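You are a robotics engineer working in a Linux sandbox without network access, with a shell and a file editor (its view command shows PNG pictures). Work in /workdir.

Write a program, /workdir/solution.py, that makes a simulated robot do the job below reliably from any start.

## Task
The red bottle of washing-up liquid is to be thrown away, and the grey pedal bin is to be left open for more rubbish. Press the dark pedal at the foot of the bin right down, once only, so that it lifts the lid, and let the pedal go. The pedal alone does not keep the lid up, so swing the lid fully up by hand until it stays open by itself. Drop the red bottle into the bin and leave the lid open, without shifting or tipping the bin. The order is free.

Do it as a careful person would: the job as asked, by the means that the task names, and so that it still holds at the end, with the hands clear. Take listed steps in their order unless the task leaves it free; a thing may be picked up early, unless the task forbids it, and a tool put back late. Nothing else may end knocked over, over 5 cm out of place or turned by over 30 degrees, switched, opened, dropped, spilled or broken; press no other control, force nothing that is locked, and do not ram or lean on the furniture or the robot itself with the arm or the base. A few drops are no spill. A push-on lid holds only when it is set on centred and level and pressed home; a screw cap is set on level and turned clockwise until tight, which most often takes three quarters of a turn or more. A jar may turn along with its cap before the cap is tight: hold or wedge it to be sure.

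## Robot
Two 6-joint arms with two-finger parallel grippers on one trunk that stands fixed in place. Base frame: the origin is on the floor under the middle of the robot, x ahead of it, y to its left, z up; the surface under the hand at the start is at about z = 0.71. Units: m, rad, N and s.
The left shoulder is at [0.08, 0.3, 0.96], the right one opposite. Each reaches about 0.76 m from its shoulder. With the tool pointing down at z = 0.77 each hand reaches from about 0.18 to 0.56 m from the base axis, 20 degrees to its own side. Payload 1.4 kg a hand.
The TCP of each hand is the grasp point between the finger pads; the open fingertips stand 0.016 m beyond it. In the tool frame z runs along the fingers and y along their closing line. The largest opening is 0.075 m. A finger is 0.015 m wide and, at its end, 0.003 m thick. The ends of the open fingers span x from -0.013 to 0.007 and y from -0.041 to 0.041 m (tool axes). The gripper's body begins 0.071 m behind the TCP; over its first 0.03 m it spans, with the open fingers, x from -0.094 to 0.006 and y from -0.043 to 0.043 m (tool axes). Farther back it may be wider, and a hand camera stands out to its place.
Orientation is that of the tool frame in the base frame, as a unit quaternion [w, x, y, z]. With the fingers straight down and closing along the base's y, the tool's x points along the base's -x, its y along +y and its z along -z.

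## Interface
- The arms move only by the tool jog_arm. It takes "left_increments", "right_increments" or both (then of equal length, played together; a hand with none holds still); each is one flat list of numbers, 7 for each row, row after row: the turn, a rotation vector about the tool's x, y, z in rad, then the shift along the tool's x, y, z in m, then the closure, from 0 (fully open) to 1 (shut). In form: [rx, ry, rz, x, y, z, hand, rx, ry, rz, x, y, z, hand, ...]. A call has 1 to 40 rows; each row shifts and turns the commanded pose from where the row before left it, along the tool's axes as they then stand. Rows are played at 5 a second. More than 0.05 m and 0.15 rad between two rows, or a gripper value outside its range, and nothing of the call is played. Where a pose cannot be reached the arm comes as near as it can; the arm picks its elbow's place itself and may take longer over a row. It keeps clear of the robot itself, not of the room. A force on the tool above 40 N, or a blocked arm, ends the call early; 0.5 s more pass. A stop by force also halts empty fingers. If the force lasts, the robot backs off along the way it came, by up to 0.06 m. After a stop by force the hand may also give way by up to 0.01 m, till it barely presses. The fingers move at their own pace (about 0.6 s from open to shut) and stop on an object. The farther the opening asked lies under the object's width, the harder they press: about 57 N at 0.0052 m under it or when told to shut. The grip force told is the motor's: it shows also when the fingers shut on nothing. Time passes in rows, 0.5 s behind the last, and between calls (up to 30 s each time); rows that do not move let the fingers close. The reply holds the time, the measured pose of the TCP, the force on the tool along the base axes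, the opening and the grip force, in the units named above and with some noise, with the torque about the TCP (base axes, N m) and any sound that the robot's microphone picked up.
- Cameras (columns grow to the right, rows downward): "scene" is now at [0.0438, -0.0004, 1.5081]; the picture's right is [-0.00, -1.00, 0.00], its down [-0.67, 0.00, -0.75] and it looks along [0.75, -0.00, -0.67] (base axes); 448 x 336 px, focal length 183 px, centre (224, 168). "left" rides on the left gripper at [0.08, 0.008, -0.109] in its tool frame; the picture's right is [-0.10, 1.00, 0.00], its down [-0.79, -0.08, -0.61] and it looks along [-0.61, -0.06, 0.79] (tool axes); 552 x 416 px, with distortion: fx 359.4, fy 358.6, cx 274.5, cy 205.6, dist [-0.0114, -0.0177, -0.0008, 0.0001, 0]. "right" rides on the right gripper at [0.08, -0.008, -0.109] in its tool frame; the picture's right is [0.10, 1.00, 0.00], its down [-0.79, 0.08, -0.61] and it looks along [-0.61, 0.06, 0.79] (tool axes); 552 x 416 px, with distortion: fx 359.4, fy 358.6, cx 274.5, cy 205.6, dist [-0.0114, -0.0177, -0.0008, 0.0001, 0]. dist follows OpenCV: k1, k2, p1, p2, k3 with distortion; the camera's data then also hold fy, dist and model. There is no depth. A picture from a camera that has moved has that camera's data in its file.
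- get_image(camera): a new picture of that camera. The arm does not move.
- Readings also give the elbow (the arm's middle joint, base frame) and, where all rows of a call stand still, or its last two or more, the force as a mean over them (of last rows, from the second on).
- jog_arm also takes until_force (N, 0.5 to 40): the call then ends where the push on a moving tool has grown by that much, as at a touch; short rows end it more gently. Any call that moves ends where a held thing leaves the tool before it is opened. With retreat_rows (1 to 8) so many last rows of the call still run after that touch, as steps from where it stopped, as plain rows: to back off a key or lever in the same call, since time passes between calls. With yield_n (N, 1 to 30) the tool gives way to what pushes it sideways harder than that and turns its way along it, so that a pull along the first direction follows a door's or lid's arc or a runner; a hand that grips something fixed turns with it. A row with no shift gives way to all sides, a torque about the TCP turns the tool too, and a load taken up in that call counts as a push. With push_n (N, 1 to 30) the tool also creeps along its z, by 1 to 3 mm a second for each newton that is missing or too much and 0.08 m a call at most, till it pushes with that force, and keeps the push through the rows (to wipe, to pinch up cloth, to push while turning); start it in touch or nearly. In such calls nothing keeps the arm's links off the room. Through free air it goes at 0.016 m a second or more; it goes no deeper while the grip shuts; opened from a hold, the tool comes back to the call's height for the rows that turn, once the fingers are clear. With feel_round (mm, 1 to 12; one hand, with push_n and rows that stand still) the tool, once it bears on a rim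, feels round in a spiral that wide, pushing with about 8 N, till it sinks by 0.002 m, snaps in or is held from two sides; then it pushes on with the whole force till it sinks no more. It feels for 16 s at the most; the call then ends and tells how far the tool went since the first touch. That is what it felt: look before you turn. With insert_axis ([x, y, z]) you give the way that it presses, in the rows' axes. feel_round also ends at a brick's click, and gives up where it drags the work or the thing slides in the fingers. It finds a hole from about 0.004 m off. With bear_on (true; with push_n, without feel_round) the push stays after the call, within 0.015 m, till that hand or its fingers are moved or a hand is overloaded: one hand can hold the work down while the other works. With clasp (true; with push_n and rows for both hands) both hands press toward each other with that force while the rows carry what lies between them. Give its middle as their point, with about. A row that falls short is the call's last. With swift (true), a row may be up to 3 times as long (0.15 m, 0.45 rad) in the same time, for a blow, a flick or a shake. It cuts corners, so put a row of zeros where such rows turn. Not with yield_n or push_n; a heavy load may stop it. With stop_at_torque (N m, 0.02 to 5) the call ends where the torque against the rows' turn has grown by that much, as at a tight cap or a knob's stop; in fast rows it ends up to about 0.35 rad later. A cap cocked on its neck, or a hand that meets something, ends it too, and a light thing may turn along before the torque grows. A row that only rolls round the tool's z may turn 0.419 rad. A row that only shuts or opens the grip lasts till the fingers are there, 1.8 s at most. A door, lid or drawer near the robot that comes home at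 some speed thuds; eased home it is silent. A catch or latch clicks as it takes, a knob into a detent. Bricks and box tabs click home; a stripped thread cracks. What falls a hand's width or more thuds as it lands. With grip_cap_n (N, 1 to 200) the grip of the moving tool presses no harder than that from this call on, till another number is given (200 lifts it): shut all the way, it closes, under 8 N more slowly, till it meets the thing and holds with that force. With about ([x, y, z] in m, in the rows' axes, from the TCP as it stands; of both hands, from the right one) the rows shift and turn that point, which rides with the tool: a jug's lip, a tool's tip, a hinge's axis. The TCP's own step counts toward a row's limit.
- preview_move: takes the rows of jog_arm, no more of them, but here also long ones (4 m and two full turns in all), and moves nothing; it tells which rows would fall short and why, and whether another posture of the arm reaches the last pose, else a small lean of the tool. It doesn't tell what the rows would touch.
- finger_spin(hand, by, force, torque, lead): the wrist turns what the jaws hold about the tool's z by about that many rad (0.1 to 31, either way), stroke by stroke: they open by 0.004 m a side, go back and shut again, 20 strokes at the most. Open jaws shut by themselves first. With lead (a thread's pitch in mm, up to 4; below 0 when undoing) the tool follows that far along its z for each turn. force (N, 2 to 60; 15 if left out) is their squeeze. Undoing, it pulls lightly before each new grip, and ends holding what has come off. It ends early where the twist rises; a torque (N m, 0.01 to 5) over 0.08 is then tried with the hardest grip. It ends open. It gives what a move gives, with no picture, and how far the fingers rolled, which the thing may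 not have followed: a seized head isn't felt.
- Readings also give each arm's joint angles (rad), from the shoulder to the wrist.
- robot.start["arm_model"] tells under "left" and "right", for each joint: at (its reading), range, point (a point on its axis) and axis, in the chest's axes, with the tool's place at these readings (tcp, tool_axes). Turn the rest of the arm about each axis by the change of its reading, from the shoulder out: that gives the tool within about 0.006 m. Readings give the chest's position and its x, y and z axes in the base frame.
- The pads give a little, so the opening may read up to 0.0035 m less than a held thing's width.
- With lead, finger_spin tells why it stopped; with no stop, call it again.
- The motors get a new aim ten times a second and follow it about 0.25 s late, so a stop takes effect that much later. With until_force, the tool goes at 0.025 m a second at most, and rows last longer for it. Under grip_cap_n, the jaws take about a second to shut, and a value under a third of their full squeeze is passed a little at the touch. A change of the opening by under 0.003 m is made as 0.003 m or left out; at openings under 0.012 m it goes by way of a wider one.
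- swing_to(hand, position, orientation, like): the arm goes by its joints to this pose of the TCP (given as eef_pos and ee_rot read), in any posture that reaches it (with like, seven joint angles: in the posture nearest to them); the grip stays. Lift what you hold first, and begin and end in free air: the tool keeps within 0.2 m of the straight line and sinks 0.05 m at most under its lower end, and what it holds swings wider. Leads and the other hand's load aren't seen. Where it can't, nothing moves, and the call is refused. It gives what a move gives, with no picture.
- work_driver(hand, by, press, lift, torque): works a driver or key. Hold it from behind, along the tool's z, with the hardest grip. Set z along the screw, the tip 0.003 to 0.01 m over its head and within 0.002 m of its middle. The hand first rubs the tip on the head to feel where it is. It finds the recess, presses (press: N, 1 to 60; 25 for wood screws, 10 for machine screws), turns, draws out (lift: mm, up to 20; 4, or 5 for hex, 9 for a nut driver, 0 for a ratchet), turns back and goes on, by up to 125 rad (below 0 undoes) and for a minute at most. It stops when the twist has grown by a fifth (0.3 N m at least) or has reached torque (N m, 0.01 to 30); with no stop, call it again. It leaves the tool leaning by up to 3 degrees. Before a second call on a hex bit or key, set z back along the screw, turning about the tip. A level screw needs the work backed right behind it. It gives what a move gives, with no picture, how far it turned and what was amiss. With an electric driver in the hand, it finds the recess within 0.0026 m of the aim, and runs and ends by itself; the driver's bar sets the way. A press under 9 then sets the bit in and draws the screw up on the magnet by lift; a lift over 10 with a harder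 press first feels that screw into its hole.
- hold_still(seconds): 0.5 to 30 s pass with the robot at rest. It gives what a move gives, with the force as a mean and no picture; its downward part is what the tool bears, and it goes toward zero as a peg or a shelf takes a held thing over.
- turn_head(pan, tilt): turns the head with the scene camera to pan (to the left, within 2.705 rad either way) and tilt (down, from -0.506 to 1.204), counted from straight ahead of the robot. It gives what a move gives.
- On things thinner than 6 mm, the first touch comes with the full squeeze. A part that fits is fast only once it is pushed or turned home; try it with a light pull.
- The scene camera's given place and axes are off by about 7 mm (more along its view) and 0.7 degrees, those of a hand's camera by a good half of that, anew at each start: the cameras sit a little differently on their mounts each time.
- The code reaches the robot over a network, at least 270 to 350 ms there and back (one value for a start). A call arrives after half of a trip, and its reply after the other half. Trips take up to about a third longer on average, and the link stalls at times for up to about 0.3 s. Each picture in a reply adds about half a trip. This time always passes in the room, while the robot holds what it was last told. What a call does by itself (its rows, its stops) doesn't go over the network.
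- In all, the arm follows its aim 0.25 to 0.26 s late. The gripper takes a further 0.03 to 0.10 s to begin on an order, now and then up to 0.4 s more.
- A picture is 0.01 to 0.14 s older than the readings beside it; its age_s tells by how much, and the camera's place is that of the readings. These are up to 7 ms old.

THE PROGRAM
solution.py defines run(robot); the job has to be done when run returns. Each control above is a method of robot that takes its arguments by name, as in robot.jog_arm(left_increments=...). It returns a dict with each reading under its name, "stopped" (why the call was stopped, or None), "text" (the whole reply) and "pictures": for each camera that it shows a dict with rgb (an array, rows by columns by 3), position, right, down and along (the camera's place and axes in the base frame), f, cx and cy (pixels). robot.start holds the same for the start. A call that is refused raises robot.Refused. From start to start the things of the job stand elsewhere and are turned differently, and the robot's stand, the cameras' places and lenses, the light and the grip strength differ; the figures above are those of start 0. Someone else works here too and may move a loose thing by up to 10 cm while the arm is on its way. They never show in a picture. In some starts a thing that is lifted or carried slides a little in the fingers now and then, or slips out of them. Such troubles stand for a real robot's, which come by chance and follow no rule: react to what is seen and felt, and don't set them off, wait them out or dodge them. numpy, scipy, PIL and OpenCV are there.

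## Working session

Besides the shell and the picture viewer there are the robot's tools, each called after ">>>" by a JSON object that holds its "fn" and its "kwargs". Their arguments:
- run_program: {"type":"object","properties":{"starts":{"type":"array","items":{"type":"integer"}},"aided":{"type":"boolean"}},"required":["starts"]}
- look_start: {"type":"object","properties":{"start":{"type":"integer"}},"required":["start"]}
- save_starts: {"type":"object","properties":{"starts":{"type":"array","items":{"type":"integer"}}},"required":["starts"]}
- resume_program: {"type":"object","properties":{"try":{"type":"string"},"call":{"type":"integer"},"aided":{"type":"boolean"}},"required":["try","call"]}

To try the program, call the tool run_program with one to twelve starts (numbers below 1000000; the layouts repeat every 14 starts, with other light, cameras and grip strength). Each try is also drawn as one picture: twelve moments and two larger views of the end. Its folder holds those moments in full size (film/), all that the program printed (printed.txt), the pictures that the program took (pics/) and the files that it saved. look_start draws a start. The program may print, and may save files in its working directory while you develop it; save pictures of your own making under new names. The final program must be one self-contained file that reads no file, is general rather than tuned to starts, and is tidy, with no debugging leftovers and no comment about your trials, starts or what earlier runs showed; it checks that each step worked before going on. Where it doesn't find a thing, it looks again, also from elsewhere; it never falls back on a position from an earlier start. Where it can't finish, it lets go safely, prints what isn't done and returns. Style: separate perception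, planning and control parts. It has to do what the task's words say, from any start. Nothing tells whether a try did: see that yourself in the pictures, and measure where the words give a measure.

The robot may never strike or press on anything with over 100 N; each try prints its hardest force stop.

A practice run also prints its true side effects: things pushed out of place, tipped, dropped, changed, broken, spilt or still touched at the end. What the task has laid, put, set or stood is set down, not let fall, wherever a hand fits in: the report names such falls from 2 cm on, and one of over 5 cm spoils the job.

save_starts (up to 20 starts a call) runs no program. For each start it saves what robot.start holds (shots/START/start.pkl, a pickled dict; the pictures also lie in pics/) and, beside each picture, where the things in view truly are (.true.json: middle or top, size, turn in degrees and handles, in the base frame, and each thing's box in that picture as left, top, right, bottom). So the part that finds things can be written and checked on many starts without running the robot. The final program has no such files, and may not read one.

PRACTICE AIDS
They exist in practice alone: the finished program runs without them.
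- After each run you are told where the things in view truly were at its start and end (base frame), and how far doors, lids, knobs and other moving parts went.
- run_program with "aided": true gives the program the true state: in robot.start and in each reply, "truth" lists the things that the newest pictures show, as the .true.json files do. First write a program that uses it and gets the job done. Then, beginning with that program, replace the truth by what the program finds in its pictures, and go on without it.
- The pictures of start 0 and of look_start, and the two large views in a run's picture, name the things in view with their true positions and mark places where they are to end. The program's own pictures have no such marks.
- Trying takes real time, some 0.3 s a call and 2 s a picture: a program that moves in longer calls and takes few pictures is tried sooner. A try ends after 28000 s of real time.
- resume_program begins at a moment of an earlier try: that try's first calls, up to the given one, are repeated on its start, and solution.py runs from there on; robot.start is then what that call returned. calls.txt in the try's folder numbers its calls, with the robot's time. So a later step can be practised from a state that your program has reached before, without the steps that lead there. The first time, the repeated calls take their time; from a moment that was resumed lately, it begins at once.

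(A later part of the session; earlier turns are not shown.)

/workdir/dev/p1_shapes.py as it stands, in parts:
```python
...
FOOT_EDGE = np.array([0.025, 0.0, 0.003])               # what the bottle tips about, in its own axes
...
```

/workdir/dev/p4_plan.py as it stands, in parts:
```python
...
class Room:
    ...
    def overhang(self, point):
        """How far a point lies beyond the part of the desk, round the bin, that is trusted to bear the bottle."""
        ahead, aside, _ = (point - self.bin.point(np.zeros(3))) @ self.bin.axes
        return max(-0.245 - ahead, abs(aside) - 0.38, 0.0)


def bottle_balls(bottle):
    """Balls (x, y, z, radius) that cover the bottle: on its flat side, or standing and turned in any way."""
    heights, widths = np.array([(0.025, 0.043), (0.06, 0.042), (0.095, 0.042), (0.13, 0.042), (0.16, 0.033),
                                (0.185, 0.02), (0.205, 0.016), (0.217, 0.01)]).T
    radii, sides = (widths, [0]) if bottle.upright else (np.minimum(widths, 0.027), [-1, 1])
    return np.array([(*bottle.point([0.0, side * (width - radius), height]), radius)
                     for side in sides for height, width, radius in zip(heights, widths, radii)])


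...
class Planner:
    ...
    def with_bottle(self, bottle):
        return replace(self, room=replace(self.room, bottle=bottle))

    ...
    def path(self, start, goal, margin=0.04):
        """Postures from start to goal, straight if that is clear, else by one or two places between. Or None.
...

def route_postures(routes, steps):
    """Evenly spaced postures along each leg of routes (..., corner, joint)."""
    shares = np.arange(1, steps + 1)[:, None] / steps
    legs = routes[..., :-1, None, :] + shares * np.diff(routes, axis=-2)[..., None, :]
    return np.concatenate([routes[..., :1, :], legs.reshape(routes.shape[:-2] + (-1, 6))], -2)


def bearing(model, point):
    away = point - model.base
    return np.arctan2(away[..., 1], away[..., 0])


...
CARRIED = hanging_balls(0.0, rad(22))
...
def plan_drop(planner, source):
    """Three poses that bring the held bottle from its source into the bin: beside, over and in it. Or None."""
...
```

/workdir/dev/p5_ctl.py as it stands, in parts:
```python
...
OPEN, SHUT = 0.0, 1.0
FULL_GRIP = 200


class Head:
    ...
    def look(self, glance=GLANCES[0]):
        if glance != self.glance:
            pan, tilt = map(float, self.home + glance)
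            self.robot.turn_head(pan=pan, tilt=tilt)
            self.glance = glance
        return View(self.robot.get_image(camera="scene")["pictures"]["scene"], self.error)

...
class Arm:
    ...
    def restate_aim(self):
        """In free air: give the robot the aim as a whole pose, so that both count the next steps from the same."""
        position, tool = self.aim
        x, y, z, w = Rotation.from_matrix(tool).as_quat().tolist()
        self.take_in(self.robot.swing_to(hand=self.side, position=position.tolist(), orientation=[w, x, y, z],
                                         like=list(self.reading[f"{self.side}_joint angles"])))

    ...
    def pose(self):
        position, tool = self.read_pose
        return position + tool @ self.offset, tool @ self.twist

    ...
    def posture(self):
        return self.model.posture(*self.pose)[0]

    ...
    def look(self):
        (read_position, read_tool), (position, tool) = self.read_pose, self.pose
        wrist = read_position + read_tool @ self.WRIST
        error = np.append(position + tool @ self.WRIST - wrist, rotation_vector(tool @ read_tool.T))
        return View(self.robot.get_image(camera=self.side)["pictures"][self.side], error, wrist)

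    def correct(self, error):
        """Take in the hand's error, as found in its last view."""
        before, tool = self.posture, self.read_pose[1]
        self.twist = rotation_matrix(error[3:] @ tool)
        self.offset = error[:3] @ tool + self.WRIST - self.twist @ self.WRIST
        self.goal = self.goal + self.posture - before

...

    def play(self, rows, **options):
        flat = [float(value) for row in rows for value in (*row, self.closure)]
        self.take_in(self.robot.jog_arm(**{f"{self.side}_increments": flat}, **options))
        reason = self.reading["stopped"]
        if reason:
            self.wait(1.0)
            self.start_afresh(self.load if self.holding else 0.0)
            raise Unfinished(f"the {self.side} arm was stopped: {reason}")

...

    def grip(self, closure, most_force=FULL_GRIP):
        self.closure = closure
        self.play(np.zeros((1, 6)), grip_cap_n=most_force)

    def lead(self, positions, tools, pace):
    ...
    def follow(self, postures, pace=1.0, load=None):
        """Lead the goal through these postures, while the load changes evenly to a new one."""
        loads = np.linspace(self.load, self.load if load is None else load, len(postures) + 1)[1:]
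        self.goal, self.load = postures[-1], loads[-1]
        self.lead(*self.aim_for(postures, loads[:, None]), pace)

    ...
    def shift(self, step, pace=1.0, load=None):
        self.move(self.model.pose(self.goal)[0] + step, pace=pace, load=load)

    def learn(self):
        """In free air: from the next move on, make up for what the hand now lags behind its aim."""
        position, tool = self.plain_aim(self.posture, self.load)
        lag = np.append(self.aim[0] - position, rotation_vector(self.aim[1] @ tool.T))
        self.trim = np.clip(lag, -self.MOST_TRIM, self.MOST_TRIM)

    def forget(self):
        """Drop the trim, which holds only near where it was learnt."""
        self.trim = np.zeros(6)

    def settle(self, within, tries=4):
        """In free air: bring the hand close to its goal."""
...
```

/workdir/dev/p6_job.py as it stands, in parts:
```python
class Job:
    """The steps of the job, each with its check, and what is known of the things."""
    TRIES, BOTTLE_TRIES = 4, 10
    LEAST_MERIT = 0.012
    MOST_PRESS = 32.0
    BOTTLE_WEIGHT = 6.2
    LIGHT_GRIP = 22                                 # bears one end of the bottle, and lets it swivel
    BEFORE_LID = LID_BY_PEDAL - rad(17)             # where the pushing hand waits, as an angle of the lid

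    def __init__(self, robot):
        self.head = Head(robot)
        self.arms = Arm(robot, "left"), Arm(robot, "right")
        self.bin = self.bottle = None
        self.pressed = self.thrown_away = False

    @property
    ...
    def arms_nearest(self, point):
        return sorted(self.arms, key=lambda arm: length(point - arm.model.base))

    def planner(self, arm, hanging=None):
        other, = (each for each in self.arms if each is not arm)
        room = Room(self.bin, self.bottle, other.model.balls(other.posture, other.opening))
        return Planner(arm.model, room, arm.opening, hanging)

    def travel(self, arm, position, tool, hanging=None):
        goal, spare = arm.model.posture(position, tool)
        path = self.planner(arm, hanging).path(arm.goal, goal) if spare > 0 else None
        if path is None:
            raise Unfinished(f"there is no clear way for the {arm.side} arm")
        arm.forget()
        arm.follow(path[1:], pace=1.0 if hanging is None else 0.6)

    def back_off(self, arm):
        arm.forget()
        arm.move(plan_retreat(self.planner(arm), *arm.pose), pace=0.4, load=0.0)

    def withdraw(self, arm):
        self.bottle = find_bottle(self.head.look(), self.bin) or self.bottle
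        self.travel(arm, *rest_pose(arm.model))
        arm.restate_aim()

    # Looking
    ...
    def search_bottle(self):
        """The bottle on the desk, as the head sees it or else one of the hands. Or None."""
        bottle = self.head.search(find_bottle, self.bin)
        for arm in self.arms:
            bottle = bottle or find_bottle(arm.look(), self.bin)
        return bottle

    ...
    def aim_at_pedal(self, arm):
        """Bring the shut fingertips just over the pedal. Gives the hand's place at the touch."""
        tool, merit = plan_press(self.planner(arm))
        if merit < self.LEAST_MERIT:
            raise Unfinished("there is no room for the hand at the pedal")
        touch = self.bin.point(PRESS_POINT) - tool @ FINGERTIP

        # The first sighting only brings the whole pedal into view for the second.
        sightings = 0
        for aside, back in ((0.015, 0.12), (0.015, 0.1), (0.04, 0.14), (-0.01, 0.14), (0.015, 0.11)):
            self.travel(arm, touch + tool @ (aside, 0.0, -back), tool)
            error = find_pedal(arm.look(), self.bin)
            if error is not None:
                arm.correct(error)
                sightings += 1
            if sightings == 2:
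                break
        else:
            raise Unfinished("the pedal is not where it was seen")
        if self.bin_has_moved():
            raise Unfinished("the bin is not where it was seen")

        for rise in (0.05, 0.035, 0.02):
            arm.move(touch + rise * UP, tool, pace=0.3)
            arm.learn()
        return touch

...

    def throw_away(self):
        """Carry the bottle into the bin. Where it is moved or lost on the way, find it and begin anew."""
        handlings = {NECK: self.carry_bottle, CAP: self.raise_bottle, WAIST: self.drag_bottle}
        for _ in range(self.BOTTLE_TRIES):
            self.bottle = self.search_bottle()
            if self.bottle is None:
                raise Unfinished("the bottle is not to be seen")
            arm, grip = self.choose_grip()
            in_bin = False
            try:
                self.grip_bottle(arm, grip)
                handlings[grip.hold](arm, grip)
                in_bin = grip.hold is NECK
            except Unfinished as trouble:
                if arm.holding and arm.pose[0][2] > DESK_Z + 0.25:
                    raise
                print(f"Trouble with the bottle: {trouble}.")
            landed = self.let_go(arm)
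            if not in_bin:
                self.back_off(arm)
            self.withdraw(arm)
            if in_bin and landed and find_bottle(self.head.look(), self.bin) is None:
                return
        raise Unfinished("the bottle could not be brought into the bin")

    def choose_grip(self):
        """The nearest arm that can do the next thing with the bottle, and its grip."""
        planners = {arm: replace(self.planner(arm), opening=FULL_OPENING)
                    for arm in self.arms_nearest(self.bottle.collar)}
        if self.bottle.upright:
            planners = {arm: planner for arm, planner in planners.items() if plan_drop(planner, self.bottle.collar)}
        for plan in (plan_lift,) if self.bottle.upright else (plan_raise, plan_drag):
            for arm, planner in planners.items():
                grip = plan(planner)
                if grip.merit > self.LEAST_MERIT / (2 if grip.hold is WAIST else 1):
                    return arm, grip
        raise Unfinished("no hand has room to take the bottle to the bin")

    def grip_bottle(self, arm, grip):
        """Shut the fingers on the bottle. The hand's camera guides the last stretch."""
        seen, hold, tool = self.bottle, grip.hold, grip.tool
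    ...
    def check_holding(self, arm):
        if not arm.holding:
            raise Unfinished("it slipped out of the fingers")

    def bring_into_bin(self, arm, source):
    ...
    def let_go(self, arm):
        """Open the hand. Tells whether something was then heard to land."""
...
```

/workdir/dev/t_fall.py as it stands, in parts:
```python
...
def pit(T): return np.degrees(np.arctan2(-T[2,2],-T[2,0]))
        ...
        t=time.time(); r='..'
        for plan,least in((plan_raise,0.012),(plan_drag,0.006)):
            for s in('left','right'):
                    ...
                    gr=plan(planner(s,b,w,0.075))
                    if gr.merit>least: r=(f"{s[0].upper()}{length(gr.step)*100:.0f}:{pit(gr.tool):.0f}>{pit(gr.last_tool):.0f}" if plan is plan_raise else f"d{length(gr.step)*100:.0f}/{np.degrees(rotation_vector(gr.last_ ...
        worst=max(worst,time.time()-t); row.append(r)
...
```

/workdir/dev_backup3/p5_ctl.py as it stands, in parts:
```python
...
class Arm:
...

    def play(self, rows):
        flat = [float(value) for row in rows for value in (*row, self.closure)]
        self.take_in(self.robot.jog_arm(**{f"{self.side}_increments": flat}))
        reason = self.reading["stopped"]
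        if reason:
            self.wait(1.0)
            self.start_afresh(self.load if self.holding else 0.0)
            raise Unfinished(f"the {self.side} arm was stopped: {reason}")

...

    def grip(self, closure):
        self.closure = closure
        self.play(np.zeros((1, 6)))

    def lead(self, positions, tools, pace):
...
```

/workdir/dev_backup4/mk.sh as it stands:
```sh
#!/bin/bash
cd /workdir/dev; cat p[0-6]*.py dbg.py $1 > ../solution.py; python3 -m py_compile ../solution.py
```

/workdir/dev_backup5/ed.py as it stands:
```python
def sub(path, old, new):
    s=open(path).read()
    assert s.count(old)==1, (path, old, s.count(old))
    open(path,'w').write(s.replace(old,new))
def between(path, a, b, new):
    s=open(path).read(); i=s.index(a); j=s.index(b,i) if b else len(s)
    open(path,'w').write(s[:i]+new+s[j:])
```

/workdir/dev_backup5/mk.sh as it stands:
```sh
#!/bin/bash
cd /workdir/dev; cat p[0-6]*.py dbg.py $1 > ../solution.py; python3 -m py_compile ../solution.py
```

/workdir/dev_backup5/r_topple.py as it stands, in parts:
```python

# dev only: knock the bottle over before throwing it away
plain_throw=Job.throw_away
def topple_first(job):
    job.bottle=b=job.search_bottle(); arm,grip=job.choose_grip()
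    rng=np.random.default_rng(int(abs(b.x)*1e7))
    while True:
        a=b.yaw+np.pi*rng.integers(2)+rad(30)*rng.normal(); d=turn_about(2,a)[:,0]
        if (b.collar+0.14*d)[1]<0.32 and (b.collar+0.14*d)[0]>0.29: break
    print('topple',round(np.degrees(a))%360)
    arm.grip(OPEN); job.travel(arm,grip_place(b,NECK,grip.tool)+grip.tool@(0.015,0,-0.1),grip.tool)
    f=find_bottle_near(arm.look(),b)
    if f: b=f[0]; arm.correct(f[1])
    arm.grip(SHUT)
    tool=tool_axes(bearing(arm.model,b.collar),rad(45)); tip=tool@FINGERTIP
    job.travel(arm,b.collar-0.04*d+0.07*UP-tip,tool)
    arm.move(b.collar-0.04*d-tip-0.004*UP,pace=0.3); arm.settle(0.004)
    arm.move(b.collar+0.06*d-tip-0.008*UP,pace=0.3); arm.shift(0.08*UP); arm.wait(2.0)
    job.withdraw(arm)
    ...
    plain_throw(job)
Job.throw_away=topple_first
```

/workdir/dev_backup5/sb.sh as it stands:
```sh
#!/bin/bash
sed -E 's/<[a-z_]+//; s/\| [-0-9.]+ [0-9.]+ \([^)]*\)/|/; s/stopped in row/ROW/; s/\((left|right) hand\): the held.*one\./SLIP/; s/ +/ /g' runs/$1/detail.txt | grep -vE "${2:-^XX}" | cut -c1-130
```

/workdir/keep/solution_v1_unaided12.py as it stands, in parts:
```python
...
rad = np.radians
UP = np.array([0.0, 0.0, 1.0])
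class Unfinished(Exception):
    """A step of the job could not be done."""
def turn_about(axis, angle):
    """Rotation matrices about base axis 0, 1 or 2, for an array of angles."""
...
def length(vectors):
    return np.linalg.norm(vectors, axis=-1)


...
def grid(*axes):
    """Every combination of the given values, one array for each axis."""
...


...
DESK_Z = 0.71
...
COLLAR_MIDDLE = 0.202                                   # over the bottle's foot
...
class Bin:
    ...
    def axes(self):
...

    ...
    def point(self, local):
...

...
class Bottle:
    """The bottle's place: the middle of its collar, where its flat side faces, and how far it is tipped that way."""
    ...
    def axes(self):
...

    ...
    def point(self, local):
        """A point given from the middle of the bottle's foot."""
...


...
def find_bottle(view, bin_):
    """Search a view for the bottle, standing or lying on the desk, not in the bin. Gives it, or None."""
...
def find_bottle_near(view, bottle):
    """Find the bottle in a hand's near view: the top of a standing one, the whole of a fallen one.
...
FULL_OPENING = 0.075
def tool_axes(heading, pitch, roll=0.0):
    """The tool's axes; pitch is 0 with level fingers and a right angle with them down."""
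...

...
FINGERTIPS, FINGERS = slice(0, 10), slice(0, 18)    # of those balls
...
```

```bash
cd /workdir && ls dev_backup5 | head -8; sed -n '/^NECK = /,/^def hanging_balls/p' dev_backup5/p4_plan.py; sed -n '/def grip_bottle/,/def check_holding/p' dev_backup5/p6_job.py; for s in 56 61; do echo == $s; dev/sb.sh 027_start$s | grep -E "carry|bring|lift" | cut -c1-125 | tail -8; done
```

```text
dbg.py
e1.py
e2.py
e3.py
e4.py
e5.py
e6.py
ed.py
NECK = Hold(0.196, (0.023, 0.039), (0.06, 0.03, 0.0, 0.0))
CAP = replace(NECK, height=0.204)
WAIST = Hold(0.075, (0.06, 0.08), (0.07, 0.05, 0.0))
GRIP_POINT = np.array([-0.003, 0.0, -0.004])        # where the hold is to lie, in the tool's axes
STAND_OFF = 0.10
CAP_REACH = 0.68                                    # from the shoulder, for a fallen bottle
DESK_BEFORE_BIN, DESK_BESIDE_BIN = 0.245, 0.38      # how far from the bin's axis the desk is trusted to reach


@dataclass(frozen=True)
class Grip:
    """A hold, the tool's axes for it, the step and turn that the hand is to make with the bottle, and their merit."""
    hold: Hold
    tool: np.ndarray
    step: np.ndarray
    turn: float
    merit: float


def grip_place(bottle, hold, tools):
    """The hand's place at a hold, with the fingertips clear of the desk."""
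    place = bottle.point(hold.height * UP) - tools @ GRIP_POINT
    return place + np.maximum(DESK_Z + 0.025 - place[..., 2:], 0) * UP


def plan_grip(planner, hold, step, turn=0.0):
    """A grip with the closing line level and square to the bottle."""
    bottle = planner.room.bottle
    if bottle.upright:
        swing, pitch = grid(rad(np.arange(-60, 61, 5)), rad(np.arange(0, 61, 5)))
        tools = tool_axes(bearing(planner.model, bottle.collar) + swing, pitch)
        awkward = 0.01 * np.abs(pitch - rad(10)) + 0.015 * np.abs(swing)
    else:
        side, swing, pitch = grid((0.0, np.pi), rad([-10, 0, 10]) * (hold is CAP), rad(np.arange(40, 111, 5)))
        tools = tool_axes(bottle.yaw + side + swing, pitch)
        awkward = 0.01 * np.abs(pitch - rad(70)) + 0.03 * np.abs(swing)
    places, touching = grip_place(bottle, hold, tools), {"bottle": FINGERS, "desk": FINGERS}
    merit = np.min([planner.merit(places - STAND_OFF * tools[..., 2], tools, touching),
                    planner.merit(places, tools, touching),
                    planner.merit(places + step, turn_about(2, turn) @ tools, {**touching, "bottle": slice(None)})], 0)
    best = np.argmax(np.minimum(merit, 0.035) - awkward)
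    return Grip(hold, tools[best], step, turn, merit[best])


def plan_lift(planner):
    """A grip that lifts the bottle clear of the desk. A fallen one swivels upright on the way."""
    bottle = planner.room.bottle
    if bottle.upright:
        return plan_grip(planner, NECK, 0.075 * UP)
    inward = -turn_about(2, bearing(planner.model, bottle.collar))[:, 0]
    return plan_grip(planner, CAP, (DESK_Z + 0.275 - bottle.z) * UP + 0.06 * inward)


def dragged(bottle, step, turn):
    """The bottle after its waist has made a step and a turn about the vertical."""
    waist = bottle.point(WAIST.height * UP)
    return Bottle(*(waist + step + turn_about(2, turn) @ (bottle.collar - waist)), bottle.yaw + turn, bottle.tilt)


def may_drag(room, step, turn):
    """Whether the bottle stays off the bin on the way, and ends with its weight on the desk."""
    balls = np.vstack([bottle_balls(dragged(room.bottle, share * step, share * turn)) for share in (0.4, 0.7, 1.0)])
    gaps = room.gaps(balls[:, :3])
    waist = room.bottle.point(WAIST.height * UP) + step
    ahead, aside, _ = (waist - room.bin.point(np.zeros(3))) @ room.bin.axes
    on_desk = -DESK_BEFORE_BIN < ahead < 0 and abs(aside) < DESK_BESIDE_BIN
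    return on_desk and np.all(np.minimum(gaps["wall"], gaps["pedal"]) > balls[:, 3])


def plan_drag(planner):
    """A grip on the waist for the least drag that lays a fallen bottle where its cap can be gripped."""
    room = planner.room
    drags = product(np.arange(0.04, 0.3, 0.04), rad(np.arange(0, 360, 15)), rad(np.arange(-90, 91, 15)))
    best = Grip(WAIST, np.eye(3), np.zeros(3), 0.0, -np.inf)
    for way, heading, turn in sorted(drags, key=lambda drag: drag[0] + 0.1 * abs(drag[2])):
        step = way * turn_about(2, heading)[:, 0]
        after = dragged(room.bottle, step, turn)
        if length(after.collar - planner.model.base) < CAP_REACH and may_drag(room, step, turn):
            grip = plan_grip(planner, WAIST, step + 0.01 * UP, turn)
            merit = min(grip.merit, plan_lift(replace(planner, room=replace(room, bottle=after))).merit - 0.005)
            if merit > best.merit:
                best = replace(grip, merit=merit)
            if merit > 0.015:
                break
    return best


def facing_out(model, position, tool):
    """The tool's axes, turned about the vertical till the hand faces away from its shoulder."""
    return turn_about(2, bearing(model, position) - heading_of(tool)) @ tool


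def hanging_balls(*leans):
    def grip_bottle(self, arm, grip):
        """Shut the fingers on the bottle. The hand's camera guides the last stretch."""
        seen, hold, tool = self.bottle, grip.hold, grip.tool
        arm.grip(OPEN)
        self.travel(arm, grip_place(seen, hold, tool) + tool @ (0.015, 0.0, -STAND_OFF), tool)
        for back in hold.stages:
            found = find_bottle_near(arm.look(), seen)
            if found is None or length(found[0].collar - seen.collar) > 0.025:
                raise Unfinished("it is not where it was seen")
            self.bottle, error = found
            arm.correct(error)
            arm.learn()
            arm.move(grip_place(self.bottle, hold, tool) - back * tool[:, 2], tool, pace=0.4)
        arm.settle(0.004)
        arm.grip(SHUT)
        if not hold.widths[0] < arm.opening < hold.widths[1]:
            raise Unfinished("the fingers did not shut on it where they should")

    def drag_bottle(self, arm, grip):
        arm.move(arm.model.pose(arm.goal)[0] + grip.step, turn_about(2, grip.turn) @ grip.tool, pace=0.25)

    def carry_bottle(self, arm, grip):
        """Take the gripped bottle into the bin. If that fails while the hand still holds it, set it down again."""
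        bottle, place = self.bottle, arm.model.pose(arm.goal)[0]
        try:
            self.lift_bottle(arm, grip)
            self.bottle = None
            self.bring_into_bin(arm, place)
        except Unfinished:
            if arm.holding:
                self.bottle = None
                arm.grip(SHUT, self.LIGHT_GRIP)
                self.travel(arm, place + grip.step, grip.tool, CARRIED)
                arm.settle(0.006)
                arm.move(np.append(place[:2], DESK_Z + grip.hold.height), pace=0.2)
                arm.shift(np.zeros(3), pace=0.2, load=0.0)
                self.bottle = Bottle.on_desk(*place[:2], bottle.yaw, 0.0)
            raise

    def lift_bottle(self, arm, grip):
        """Take up the bottle's weight and lift it gently. A fallen one is then left to hang from a light grip."""
        lifted = arm.model.pose(arm.goal)[0] + grip.step
        arm.shift(np.zeros(3), pace=0.3, load=-self.BOTTLE_WEIGHT * (1.0 if self.bottle.upright else 0.5))
        arm.move(lifted, pace=0.2, load=-self.BOTTLE_WEIGHT)
        self.check_holding(arm)
        if not self.bottle.upright:
            arm.grip(SHUT, self.LIGHT_GRIP)
            arm.forget()
            arm.move(lifted, facing_out(arm.model, lifted, grip.tool), pace=0.5)

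    def check_holding(self, arm):
== 56
104 lift_bottle l 212.5 211,292,981 miss 7,-3,4 off -5,5,0 L-6.2 F -2,0,-10 w 29 | ('242,265,906', 14) 
105 lift_bottle l 217.4 212,287,983 miss 5,2,2 off -7,0,0 L-6.2 F -2,-1,-7 w 29 | ('254,292,910', 15) 
108 bring_into_bin l 228.4 368,157,1312 miss -1,0,0 off 0,-1,-7 L-6.2 F 0,0,-8 w 29 | ('451,132,1323', 93) 
109 bring_into_bin l 234.4 524,-79,1329 miss 4,-6,-17 off 0,-1,-7 L-6.2 F -10,10,-16 w 30 | ('604,-123,1331', 87) 
110 bring_into_bin l 236.0 525,-85,1319 miss 3,-1,-7 off 0,-1,-7 L-6.2 F -4,5,-10 w 30 | ('605,-129,1319', 86) 
111 bring_into_bin l 239.0 518,-128,1223 miss 25,29,-31 off -1,0,-7 L-6.2 F -3,-2,-3 w 30 | ('586,-186,1213', 78) 
112 bring_into_bin l 242.3 563,-73,1247 miss -20,-26,-55 off -1,0,-7 L-6.2 F -1,0,-1 w 0 ROW 6 (left hand): the held thing le
113 bring_into_bin l 244.1 563,-73,1247 miss -20,-26,-55 off -1,0,-7 L-6.2 F 0,0,-1 w 0 | ('770,-471,25', 90) 
== 61
119 lift_bottle l 245.8 519,295,734 miss 0,0,1 off -2,-2,-1 L-3.1 F -3,0,-1 w 30 | ('519,211,735', 90) 
120 lift_bottle l 252.1 484,294,843 miss -26,1,142 off -2,-2,-1 L-6.2 F 1,0,-7 w 30 | ('495,221,797', 58) 
121 lift_bottle l 258.4 456,295,970 miss 3,0,15 off -2,-2,-1 L-6.2 F 5,2,-6 w 30 | ('468,226,920', 53) 
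122 lift_bottle l 260.7 460,283,997 miss -1,12,-12 off -2,-2,-1 L-6.2 F -4,-2,-3 w 7 ROW 1 (left hand): the held thing left t
123 lift_bottle l 262.6 460,283,997 miss -2,12,-12 off -2,-2,-1 L-6.2 F -1,-1,-1 w 0 | ('383,681,25', 90) 
```

```bash
cd /workdir && rm -rf dev_backup6 && cp -r dev dev_backup6 && python3 - <<'E'
import sys; sys.path.insert(0,'dev')
from ed import *
P='dev/p4_plan.py'
sub(P,'''    return np.array([(*bottle.point([0.0, side * (width - radius), height]), radius)
                     for side in sides for height, width, radius in zip(heights, widths, radii)])
''','''    balls = np.vstack([np.column_stack([0 * radii, side * (widths - radii), heights, radii]) for side in sides])
    return np.column_stack([bottle.point(balls[:, :3]), balls[:, 3]])
''')
between(P,'@dataclass(frozen=True)\nclass Hold:','def hanging_balls','''@dataclass(frozen=True)
class Hold:
    """A place to grip the bottle."""
    height: float       # from its foot
    depth: float        # how far behind the TCP it is to lie in the fingers
    widths: tuple       # the least and the most that the shut fingers may read there
    stages: tuple       # how far short of it the hand stops after each of its looks


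# The bottle is carried by its neck. Its body is too wide to drop out of the open fingers, so the waist serves
# only for dragging.
NECK = Hold(0.196, 0.004, (0.023, 0.039), (0.06, 0.03, 0.0, 0.0))
FALLEN_NECK = replace(NECK, height=0.2, widths=(0.023, 0.043))
WAIST = Hold(0.075, 0.0, (0.06, 0.0745), (0.07, 0.05, 0.0))
STAND_OFF = 0.10
LIFT = 0.075 * UP


@dataclass(frozen=True)
class Move:
    """A fallen bottle's move: the edge of its foot slides by a step, and it turns and rises about that edge."""
    step: np.ndarray
    turn: float
    rise: float

    def of(self, bottle, share=1.0):
        turned = replace(bottle, yaw=bottle.yaw + share * self.turn, tilt=bottle.tilt - share * self.rise)
        collar = bottle.point(FOOT_EDGE) + share * self.step + turned.axes @ (COLLAR_MIDDLE * UP - FOOT_EDGE)
        return Bottle(*collar, turned.yaw, turned.tilt)

    def is_clear(self, room):
        """Whether the bottle stays off the bin on the way, and ends with its weight on the desk."""
        if room.overhang(self.of(room.bottle).point(WAIST.height * UP)) > 0:
            return False
        balls = np.vstack([bottle_balls(self.of(room.bottle, share)) for share in (0.3, 0.65, 1.0)])
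        gaps = room.gaps(balls[:, :3])
        return np.all(np.minimum(gaps["wall"], gaps["pedal"]) > balls[:, 3])

    def hand_poses(self, bottle, hold, tools, count):
        """Places and axes along the move, for a hand that turns with the bottle."""
        bottles = [self.of(bottle, share) for share in np.arange(1, count + 1) / count]
        turned = [each.axes @ bottle.axes.T @ tools for each in bottles]
        return np.array([grip_place(each, hold, axes) for each, axes in zip(bottles, turned)]), np.array(turned)


@dataclass(frozen=True)
class Grip:
    """A hold, the tool's axes for it, and the move that a fallen bottle is then to make."""
    hold: Hold
    tool: np.ndarray
    move: Move = None


def grip_place(bottle, hold, tools):
    """The hand's place at a hold, with the fingertips clear of the desk."""
    place = bottle.point(hold.height * UP) + tools @ (0.003, 0.0, hold.depth)
    return place + np.maximum(DESK_Z + 0.023 - place[..., 2:], 0) * UP


def approach_merit(planner, hold, tools):
    places = grip_place(planner.room.bottle, hold, tools)
    return np.minimum(*(planner.merit(places - back * tools[..., 2], tools, {"bottle": FINGERS, "desk": FINGERS})
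                        for back in (STAND_OFF, 0.0)))


def holding_merit(planner, places, tools):
    return planner.merit(places, tools, {"bottle": slice(None), "desk": FINGERS})


def plan_lift(planner):
    """A grip that lifts the standing bottle clear of the desk, for an arm that reaches into the bin. Or None."""
    bottle = planner.room.bottle
    swing, pitch = grid(rad(np.arange(-60, 61, 5)), rad(np.arange(0, 61, 5)))
    tools = tool_axes(bearing(planner.model, bottle.collar) + swing, pitch)
    merit = np.minimum(approach_merit(planner, NECK, tools),
                       holding_merit(planner, grip_place(bottle, NECK, tools) + LIFT, tools))
    best = np.argmax(np.minimum(merit, 0.035) - 0.01 * np.abs(pitch - rad(10)) - 0.015 * np.abs(swing))
    return Grip(NECK, tools[best]) if merit[best] > LEAST_MERIT and plan_drop(planner, bottle.collar) else None


def grips_for(planner, hold, tools, moves):
    """For each of these moves that there is room for, the grip with the most room, from among these axes."""
    merit = approach_merit(planner, hold, tools)
    tools, merit = tools[merit > LEAST_MERIT], merit[merit > LEAST_MERIT]
    for move in moves if len(tools) else ():
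        if move.is_clear(planner.room):
            on_the_way = holding_merit(planner, *move.hand_poses(planner.room.bottle, hold, tools, 5)).min(0)
            least = np.minimum(merit, on_the_way)
            if least.max() > LEAST_MERIT:
                yield Grip(hold, tools[np.argmax(least)], move)


def slides(longest):
    """Steps along the desk in all directions."""
    way, heading = grid(np.arange(0.04, longest + 0.01, 0.04), rad(np.arange(0, 360, 30)))
    return np.vstack([np.zeros(3), way[:, None] * turn_about(2, heading)[..., 0]])


def raising_tools(bottle):
    """The axes of a hand over a fallen bottle that will be about level once it has stood the bottle up."""
    return tool_axes(bottle.yaw, rad(np.arange(70, 101, 5)))


def plan_raise(planner):
    """A grip that stands a fallen bottle up, so that the hand then faces about away from its shoulder. Or None."""
    bottle = planner.room.bottle
    outward = bearing(planner.model, bottle.point(FOOT_EDGE)) - bottle.yaw
    turns = (outward + np.pi) % (2 * np.pi) - np.pi + rad(np.arange(-40, 41, 20))
    moves = [Move(step, turn, bottle.tilt) for step, turn in product(slides(0.2), turns)]
    moves.sort(key=lambda move: length(move.step) + 0.05 * abs(move.turn))
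    return next(grips_for(planner, FALLEN_NECK, raising_tools(bottle), moves), None)


def plan_drag(planner):
    """A grip for the least drag that lays a fallen bottle where it can be stood up. Or None."""
    bottle = planner.room.bottle

    def neck_in_reach(move):
        after = move.of(bottle)
        return approach_merit(planner.with_bottle(after), FALLEN_NECK, raising_tools(after)).max() > 2 * LEAST_MERIT

    moves = [Move(step, turn, 0.0) for step, turn in product(slides(0.28), rad(np.arange(-100, 101, 20)))]
    moves = sorted(filter(neck_in_reach, moves[1:]), key=lambda move: length(move.step) + 0.1 * abs(move.turn))
    side, pitch = grid((0.0, np.pi), rad(np.arange(40, 101, 5)))
    for hold in (FALLEN_NECK, WAIST):
        for grip in grips_for(planner, hold, tool_axes(bottle.yaw + side, pitch), moves):
            if plan_raise(planner.with_bottle(grip.move.of(bottle))):
                return grip
    return None


''')
sub(P,'def route_postures(','LEAST_MERIT = 0.012\n\n\ndef route_postures(')
J='dev/p6_job.py'
s=open(J).read().replace('self.LEAST_MERIT','LEAST_MERIT').replace('    LEAST_MERIT = 0.012\n',''); open(J,'w').write(s)
between(J,'    LIGHT_GRIP','    BEFORE_LID','')
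sub(J,'''        arm.restate_aim()
''','''        arm.correct(np.zeros(6))
        arm.restate_aim()
''')
between(J,'    def throw_away(self):','    def check_holding','''    def throw_away(self):
        """Carry the bottle into the bin. Where it is moved or lost on the way, find it and begin anew."""
        for attempt in range(self.BOTTLE_TRIES):
            self.bottle = self.search_bottle()
            if self.bottle is None:
                raise Unfinished("the bottle is not to be seen")
            arm, grip = self.choose_grip()
            in_bin = False
            try:
                self.grip_bottle(arm, grip, leeway=min(0.025 + 0.01 * attempt, 0.045))
                if grip.move is not None:
                    self.move_fallen_bottle(arm, grip)
                if self.bottle.upright:
                    self.carry_bottle(arm)
                    in_bin = True
            except Unfinished as trouble:
                if arm.holding and arm.pose[0][2] > DESK_Z + 0.25:
                    raise
                print(f"Trouble with the bottle: {trouble}.")
            landed = self.let_go(arm)
            if not in_bin:
                self.back_off(arm)
            self.withdraw(arm)
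            if in_bin and landed and find_bottle(self.head.look(), self.bin) is None:
                return
        raise Unfinished("the bottle could not be brought into the bin")

    def choose_grip(self):
        """The nearest arm that can do the next thing with the bottle, and its grip."""
        plans = (plan_lift,) if self.bottle.upright else (plan_raise, plan_drag)
        for plan, arm in product(plans, self.arms_nearest(self.bottle.collar)):
            grip = plan(replace(self.planner(arm), opening=FULL_OPENING))
            if grip is not None:
                return arm, grip
        raise Unfinished("no hand has room to take the bottle to the bin")

    def grip_bottle(self, arm, grip, leeway):
        """Shut the fingers on the bottle. The hand's camera, which has to agree with the head's, guides them."""
        seen, hold, tool = self.bottle, grip.hold, grip.tool
        arm.grip(OPEN)
        self.travel(arm, grip_place(seen, hold, tool) + tool @ (0.015, 0.0, -STAND_OFF), tool)
        for back in hold.stages:
            found = find_bottle_near(arm.look(), seen)
            if found is None or length(found[0].collar - seen.collar) > leeway:
                raise Unfinished("it is not where it was seen")
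            self.bottle, error = found
            arm.correct(error)
            arm.learn()
            arm.move(grip_place(self.bottle, hold, tool) - back * tool[:, 2], tool, pace=0.4)
        arm.settle(0.004, tries=3)
        arm.grip(SHUT)
        if not hold.widths[0] < arm.opening < hold.widths[1]:
            raise Unfinished("the fingers did not shut on it where they should")

    def move_fallen_bottle(self, arm, grip):
        """Drag it or stand it up, with a part of its weight left on the desk."""
        arm.shift(np.zeros(3), pace=0.3, load=-0.5 * self.BOTTLE_WEIGHT)
        arm.forget()
        poses = grip.move.hand_poses(self.bottle, grip.hold, grip.tool, 20)
        arm.follow(arm.model.posture(*poses)[0], pace=0.3)
        self.bottle = grip.move.of(self.bottle)

    def carry_bottle(self, arm):
        """Take the gripped bottle into the bin. If that fails while the hand still holds it, set it down again."""
        bottle, (place, tool) = self.bottle, arm.model.pose(arm.goal)
        try:
            arm.shift(np.zeros(3), pace=0.3, load=-self.BOTTLE_WEIGHT)
            arm.move(place + LIFT, pace=0.2)
            self.check_holding(arm)
            self.bottle = None
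            self.bring_into_bin(arm, place)
        except Unfinished:
            if arm.holding:
                self.bottle = None
                self.travel(arm, place + LIFT, tool, CARRIED)
                arm.settle(0.006)
                arm.move(place, pace=0.2)
                arm.shift(np.zeros(3), pace=0.2, load=0.0)
                self.bottle = bottle
            raise

''')
C='dev/p5_ctl.py'
sub(C,'FULL_GRIP = 200\n','')
sub(C,'''    def grip(self, closure, most_force=FULL_GRIP):
        self.closure = closure
        self.play(np.zeros((1, 6)), grip_cap_n=most_force)
''','''    def grip(self, closure):
        self.closure = closure
        self.play(np.zeros((1, 6)))
''')
sub(C,'def play(self, rows, **options):','def play(self, rows):')
sub(C,'_increments": flat}, **options))','_increments": flat}))')
sub('dev/t_fall.py','''        for plan,least in((plan_raise,0.012),(plan_drag,0.006)):''','''        for plan in(plan_raise,plan_drag):''')
between('dev/t_fall.py','                    if gr.merit>least','        worst=','''                    if gr: r=f"{s[0].upper() if plan is plan_raise else s[0]+'wn'[gr.hold is FALLEN_NECK]}{length(gr.move.step)*100:.0f}/{np.degrees(gr.move.turn):.0f}:{pit(gr.tool):.0f}"\n''')
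sub('dev/t_fall.py',"{x:>10}","{x:>13}")
E
grep -n "grip_cap\|def grip" dev_backup1/p5_ctl.py dev_backup3/p5_ctl.py keep/solution_v1_unaided12.py; dev/final.sh; (timeout 550 python3 dev/t_fall.py 0 1 2 3 4 5 6 > /tmp/f1.txt &  timeout 550 python3 dev/t_fall.py 7 8 9 10 11 12 13 > /tmp/f2.txt; wait); cat /tmp/f1.txt /tmp/f2.txt
```

```text
dev_backup1/p5_ctl.py:65:    def grip(self, closure):
dev_backup3/p5_ctl.py:123:    def grip(self, closure):
keep/solution_v1_unaided12.py:740:def grip_place(bottle, hold, tools):
keep/solution_v1_unaided12.py:957:    def grip(self, closure, most_force=200):
keep/solution_v1_unaided12.py:959:        self.play(np.zeros((1, 6)), grip_cap_n=most_force)
keep/solution_v1_unaided12.py:1274:    def grip_bottle(self, arm, grip):
0    lw0/100:70     lw0/60:70     lw0/40:80     L0/-64:95    L0/-94:100    ln0/-40:75     ln4/20:90    L20/92:100   lw4/-40:100           bin           bin    lw4/100:70 3s
1     lw4/60:85     lw4/40:85    L20/-27:80     L0/-57:95     L0/-88:95    ln4/-20:95     lw0/40:85      L8/98:90    ln0/-20:95           bin           bin     lw16/0:85 5s
2     lw0/60:80     lw0/40:85     L4/-49:90     L0/-79:95    ln0/-20:75    lw0/-40:85     lw8/20:75   lw16/20:100           bin           bin           bin           bin 2s
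3            ..            ..            ..            ..            ..   ln28/-80:80  ln24/-100:75            ..           bin            ..            ..            .. 2s
4     lw0/80:80     lw0/40:85    L20/-37:80     L0/-67:95     L0/-98:95    ln0/-40:95     lw0/40:85      ln4/0:75    lw0/-20:95           bin           bin    lw0/100:45 5s
5            ..     lw4/40:70     lw0/20:90     L0/-92:95    ln0/-20:75    ln0/-40:75     ln4/20:90     ln8/0:100           bin           bin           bin           bin 3s
6            ..            ..            ..            ..            ..            ..            ..           bin           bin           bin            ..            .. 3s
7    lw0/100:70     lw0/60:75     ln0/20:65     L0/-64:95    L0/-95:100    ln0/-40:75     ln4/20:95    L20/91:100   lw4/-20:100           bin           bin    lw4/100:60 4s
8    lw0/100:70     lw0/60:70     lw0/40:80     L0/-61:95     L0/-92:95    ln0/-40:75    ln0/-60:90     ln4/0:100   lw4/-40:100           bin           bin    lw4/100:70 3s
9     lw0/60:85     ln4/20:70    L16/-31:85     L0/-60:95     L0/-91:95    lw0/-20:85    lw0/-60:85     lw0/20:85    ln0/-20:95    lw0/-40:70           bin   lw12/-20:85 8s
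10     lw4/60:80     lw4/40:85    L20/-30:80     L0/-60:95     L0/-90:95    ln0/-20:95     lw0/40:85      L8/96:90    lw0/-20:85           bin           bin     lw16/0:80 5s
11    lw0/100:70     lw0/60:75     ln0/20:65     L0/-61:95     L0/-92:95    ln0/-40:80    ln0/-60:95      ln4/0:95   lw4/-40:100           bin           bin    lw4/100:70 5s
12     lw4/80:75     lw4/40:75      ln8/0:65     L0/-56:95     L0/-87:95    ln4/-20:80     ln0/40:95     L4/100:90    lw4/-20:85           bin   lw12/-40:75   lw12/-40:75 3s
13     ln12/0:65     ln4/20:70    L20/-25:85           off     L0/-86:95    lw4/-20:85     lw0/60:85     lw0/20:85    ln0/-20:70    lw0/-40:85     lw12/0:85     ln12/0:65 7s
```

```bash
cd /workdir && sed -i 's/filter(neck_in_reach, moves\[1:\])/filter(neck_in_reach, moves)/' dev/p4_plan.py && dev/mk.sh r_topple.py
```

```text
(no output)
```

>>> {"fn": "run_program", "kwargs": {"starts": [56,57,60,68,70], "aided": true}}

```text
start 56: the program ran to its end; ended at 218 s after 99 calls; force stops 0; side effects: none; picture: runs/030_start56/film.png
truly, at the start (base frame, m): pedal middle [0.4, -0.1, 0.749], turned to -0.0 degrees (shut 0.0, open 6.0); pedal bin lid middle [0.549, -0.1, 1.073], turned to -0.0 degrees (shut 0.0, open 94.0); washing-up liquid middle [0.522, 0.168, 0.822], turned 20.0 degrees; pedal bin middle [0.55, -0.1, 0.882], turned -90.0 degrees; black tin lid middle [0.558, -0.385, 0.727], turned -90.0 degrees; black polish tin middle [0.558, -0.385, 0.719], turned -90.0 degrees; nail brush middle [0.56, -0.495, 0.727], turned -102.0 degrees; right desk drawer middle [0.411, -0.49, 0.615], slid to 0.0 (shut 0.0, open 0.26); sticker middle [0.712, -0.23, 0.71], turned -80.0 degrees; sponge middle [0.558, -0.615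, 0.726]; left desk drawer middle [0.411, 0.01, 0.615], slid to 0.0 (shut 0.0, open 0.26); right trainer middle [0.762, 0.139, 0.758], turned -29.0 degrees; yellow toothbrush middle [0.757, -0.114, 0.718], turned 20.0 degrees
truly, at the end (base frame, m): pedal middle [0.4, -0.1, 0.749], turned to -0.0 degrees (shut 0.0, open 6.0); pedal bin lid middle [0.698, -0.1, 1.184], turned to 94.0 degrees (shut 0.0, open 94.0); washing-up liquid middle [0.549, -0.095, 0.847], turned -126.0 degrees; pedal bin middle [0.55, -0.1, 0.882], turned -90.0 degrees; black tin lid middle [0.558, -0.385, 0.727], turned -90.0 degrees; black polish tin middle [0.558, -0.385, 0.719], turned -90.0 degrees; nail brush middle [0.56, -0.495, 0.727], turned -102.0 degrees; right desk drawer middle [0.411, -0.49, 0.615], slid to 0.0 (shut 0.0, open 0.26)
truly, parts that move: pedal turns from 0 (shut) to 6 (open) degrees: -0 at the start, -0 to 6.5 on the way, -0 at the end; pedal bin lid turns from 0 (shut) to 94 (open) degrees: -0 at the start, -0 to 94 on the way, 94 at the end; right desk drawer slides from 0 (shut) to 260 (open) mm: 0 at the start, 0 to 0 on the way, 0 at the end; left desk drawer slides from 0 (shut) to 260 (open) mm: 0 at the start, 0 to 0 on the way, 0 at the end
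topple 106
lies ([0.48, 0.289, 0.735], 20.0, 90)
The bottle is in the bin and the lid stands open.

start 57: the program ran to its end; ended at 374 s after 172 calls; force stops 0; side effects: none; picture: runs/030_start57/film.png
truly, at the start (base frame, m): pedal middle [0.4, -0.1, 0.749], turned to -0.0 degrees (shut 0.0, open 6.0); pedal bin lid middle [0.549, -0.1, 1.073], turned to -0.0 degrees (shut 0.0, open 94.0); washing-up liquid middle [0.461, 0.228, 0.822], turned -97.0 degrees; pedal bin middle [0.55, -0.1, 0.882], turned -90.0 degrees; black tin lid middle [0.558, -0.385, 0.727], turned -90.0 degrees; black polish tin middle [0.558, -0.385, 0.719], turned -90.0 degrees; nail brush middle [0.56, -0.495, 0.727], turned -102.0 degrees; right desk drawer middle [0.411, -0.49, 0.615], slid to 0.0 (shut 0.0, open 0.26); sticker middle [0.712, -0.23, 0.71], turned -80.0 degrees; sponge middle [0.558, -0.615, 0.726]; left desk drawer middle [0.411, 0.01, 0.615], slid to 0.0 (shut 0.0, open 0.26); right trainer middle [0.762, 0.139, 0.758], turned -29.0 degrees; yellow toothbrush middle [0.757, -0.114, 0.718], turned 20.0 degrees
truly, at the end (base frame, m): pedal middle [0.4, -0.1, 0.749], turned to -0.0 degrees (shut 0.0, open 6.0); pedal bin lid middle [0.698, -0.1, 1.184], turned to 94.0 degrees (shut 0.0, open 94.0); washing-up liquid middle [0.482, -0.07, 0.847], turned 63.0 degrees; pedal bin middle [0.55, -0.1, 0.882], turned -90.0 degrees; black tin lid middle [0.558, -0.385, 0.727], turned -90.0 degrees; black polish tin middle [0.558, -0.385, 0.719], turned -90.0 degrees; nail brush middle [0.56, -0.495, 0.727], turned -102.0 degrees; right desk drawer middle [0.411, -0.49, 0.615], slid to 0.0 (shut 0.0, open 0.26)
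truly, parts that move: pedal turns from 0 (shut) to 6 (open) degrees: -0 at the start, -0 to 6.5 on the way, -0 at the end; pedal bin lid turns from 0 (shut) to 94 (open) degrees: -0 at the start, -0 to 94 on the way, 94 at the end; right desk drawer slides from 0 (shut) to 260 (open) mm: 0 at the start, 0 to 0 on the way, 0 at the end; left desk drawer slides from 0 (shut) to 260 (open) mm: 0 at the start, 0 to 0 on the way, 0 at the end
topple 224
lies ([0.328, 0.2, 0.735], -81.0, 90)
Trouble with the bottle: it is not where it was seen.
Trouble with the bottle: it is not where it was seen.
Trouble with the bottle: it is not where it was seen.
The bottle is in the bin and the lid stands open.

start 60: the program ran to its end; ended at 201 s after 92 calls; force stops 0; side effects: none; picture: runs/030_start60/film.png
truly, at the start (base frame, m): pedal middle [0.4, -0.1, 0.749], turned to -0.0 degrees (shut 0.0, open 6.0); pedal bin lid middle [0.549, -0.1, 1.073], turned to -0.0 degrees (shut 0.0, open 94.0); washing-up liquid middle [0.466, 0.152, 0.822], turned -112.0 degrees; pedal bin middle [0.55, -0.1, 0.882], turned -90.0 degrees; black tin lid middle [0.558, -0.385, 0.727], turned -90.0 degrees; black polish tin middle [0.558, -0.385, 0.719], turned -90.0 degrees; nail brush middle [0.56, -0.495, 0.727], turned -102.0 degrees; right desk drawer middle [0.411, -0.49, 0.615], slid to 0.0 (shut 0.0, open 0.26); sticker middle [0.712, -0.23, 0.71], turned -80.0 degrees; sponge middle [0.558, -0.615, 0.726]; left desk drawer middle [0.411, 0.01, 0.615], slid to 0.0 (shut 0.0, open 0.26); right trainer middle [0.762, 0.139, 0.758], turned -29.0 degrees; yellow toothbrush middle [0.757, -0.114, 0.718], turned 20.0 degrees
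truly, at the end (base frame, m): pedal middle [0.4, -0.1, 0.749], turned to -0.0 degrees (shut 0.0, open 6.0); pedal bin lid middle [0.698, -0.1, 1.184], turned to 94.0 degrees (shut 0.0, open 94.0); washing-up liquid middle [0.509, -0.073, 0.847], turned -123.0 degrees; pedal bin middle [0.55, -0.1, 0.882], turned -90.0 degrees; black tin lid middle [0.558, -0.385, 0.727], turned -90.0 degrees; black polish tin middle [0.558, -0.385, 0.719], turned -90.0 degrees; nail brush middle [0.56, -0.495, 0.727], turned -102.0 degrees; right desk drawer middle [0.411, -0.49, 0.615], slid to 0.0 (shut 0.0, open 0.26)
truly, parts that move: pedal turns from 0 (shut) to 6 (open) degrees: -0 at the start, -0 to 6.5 on the way, -0 at the end; pedal bin lid turns from 0 (shut) to 94 (open) degrees: -0 at the start, -0 to 94 on the way, 94 at the end; right desk drawer slides from 0 (shut) to 260 (open) mm: 0 at the start, 0 to 0 on the way, 0 at the end; left desk drawer slides from 0 (shut) to 260 (open) mm: 0 at the start, 0 to 0 on the way, 0 at the end
topple 308
lies ([0.466, 0.152, 0.822], -112.0, 0)
The bottle is in the bin and the lid stands open.

start 68: the program ran to its end; ended at 454 s after 206 calls; force stops 0; side effects: none; picture: runs/030_start68/film.png
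truly, at the start (base frame, m): pedal middle [0.4, -0.1, 0.749], turned to -0.0 degrees (shut 0.0, open 6.0); pedal bin lid middle [0.549, -0.1, 1.073], turned to -0.0 degrees (shut 0.0, open 94.0); washing-up liquid middle [0.51, 0.231, 0.822], turned -159.0 degrees; pedal bin middle [0.55, -0.1, 0.882], turned -90.0 degrees; black tin lid middle [0.558, -0.385, 0.727], turned -90.0 degrees; black polish tin middle [0.558, -0.385, 0.719], turned -90.0 degrees; nail brush middle [0.56, -0.495, 0.727], turned -102.0 degrees; right desk drawer middle [0.411, -0.49, 0.615], slid to 0.0 (shut 0.0, open 0.26); sticker middle [0.712, -0.23, 0.71], turned -80.0 degrees; sponge middle [0.558, -0.615, 0.726]; left desk drawer middle [0.411, 0.01, 0.615], slid to 0.0 (shut 0.0, open 0.26); right trainer middle [0.762, 0.139, 0.758], turned -29.0 degrees; yellow toothbrush middle [0.757, -0.114, 0.718], turned 20.0 degrees
truly, at the end (base frame, m): pedal middle [0.4, -0.1, 0.749], turned to -0.0 degrees (shut 0.0, open 6.0); pedal bin lid middle [0.698, -0.1, 1.184], turned to 94.0 degrees (shut 0.0, open 94.0); washing-up liquid middle [0.492, -0.052, 0.848], turned -140.0 degrees; pedal bin middle [0.55, -0.1, 0.882], turned -90.0 degrees; black tin lid middle [0.558, -0.385, 0.727], turned -90.0 degrees; black polish tin middle [0.558, -0.385, 0.719], turned -90.0 degrees; nail brush middle [0.56, -0.495, 0.727], turned -102.0 degrees; right desk drawer middle [0.411, -0.49, 0.615], slid to 0.0 (shut 0.0, open 0.26)
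truly, parts that move: pedal turns from 0 (shut) to 6 (open) degrees: -0 at the start, -0 to 6.5 on the way, -0 at the end; pedal bin lid turns from 0 (shut) to 94 (open) degrees: -0 at the start, -0 to 94 on the way, 94 at the end; right desk drawer slides from 0 (shut) to 260 (open) mm: 0 at the start, 0 to 0 on the way, 0 at the end; left desk drawer slides from 0 (shut) to 260 (open) mm: 0 at the start, 0 to 0 on the way, 0 at the end
topple 278
lies ([0.58, 0.12, 0.735], -135.0, 90)
Trouble with the bottle: the left arm was stopped: stopped in row 13 (left hand): the held thing left the tool; the commanded pose is now the measured one.
Trouble with the bottle: the left arm was stopped: stopped in row 15 (left hand): the held thing left the tool; the commanded pose is now the measured one.
Trouble with the bottle: the left arm was stopped: stopped in row 24 (left hand): the held thing left the tool; the commanded pose is now the measured one.
The bottle is in the bin and the lid stands open.

start 70: the program ran to its end; ended at 186 s after 92 calls; force stops 0; side effects: none; picture: runs/030_start70/film.png
truly, at the start (base frame, m): pedal middle [0.4, -0.1, 0.749], turned to -0.0 degrees (shut 0.0, open 6.0); pedal bin lid middle [0.549, -0.1, 1.073], turned to -0.0 degrees (shut 0.0, open 94.0); washing-up liquid middle [0.522, 0.168, 0.822], turned 20.0 degrees; pedal bin middle [0.55, -0.1, 0.882], turned -90.0 degrees; black tin lid middle [0.558, -0.385, 0.727], turned -90.0 degrees; black polish tin middle [0.558, -0.385, 0.719], turned -90.0 degrees; nail brush middle [0.56, -0.495, 0.727], turned -102.0 degrees; right desk drawer middle [0.411, -0.49, 0.615], slid to 0.0 (shut 0.0, open 0.26); sticker middle [0.712, -0.23, 0.71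], turned -80.0 degrees; sponge middle [0.558, -0.615, 0.726]; left desk drawer middle [0.411, 0.01, 0.615], slid to 0.0 (shut 0.0, open 0.26); right trainer middle [0.762, 0.139, 0.758], turned -29.0 degrees; yellow toothbrush middle [0.757, -0.114, 0.718], turned 20.0 degrees
truly, at the end (base frame, m): pedal middle [0.4, -0.1, 0.749], turned to -0.0 degrees (shut 0.0, open 6.0); pedal bin lid middle [0.698, -0.1, 1.184], turned to 94.0 degrees (shut 0.0, open 94.0); washing-up liquid middle [0.552, -0.102, 0.759], turned 93.0 degrees; pedal bin middle [0.55, -0.1, 0.882], turned -90.0 degrees; black tin lid middle [0.558, -0.385, 0.727], turned -90.0 degrees; black polish tin middle [0.558, -0.385, 0.719], turned -90.0 degrees; nail brush middle [0.56, -0.495, 0.727], turned -102.0 degrees; right desk drawer middle [0.411, -0.49, 0.615], slid to 0.0 (shut 0.0, open 0.26)
truly, parts that move: pedal turns from 0 (shut) to 6 (open) degrees: -0 at the start, -0 to 6.5 on the way, -0 at the end; pedal bin lid turns from 0 (shut) to 94 (open) degrees: -0 at the start, -0 to 94 on the way, 94 at the end; right desk drawer slides from 0 (shut) to 260 (open) mm: 0 at the start, 0 to 0 on the way, 0 at the end; left desk drawer slides from 0 (shut) to 260 (open) mm: 0 at the start, 0 to 0 on the way, 0 at the end
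topple 140
lies ([0.522, 0.168, 0.823], 20.0, 0)
The bottle is in the bin and the lid stands open.
```

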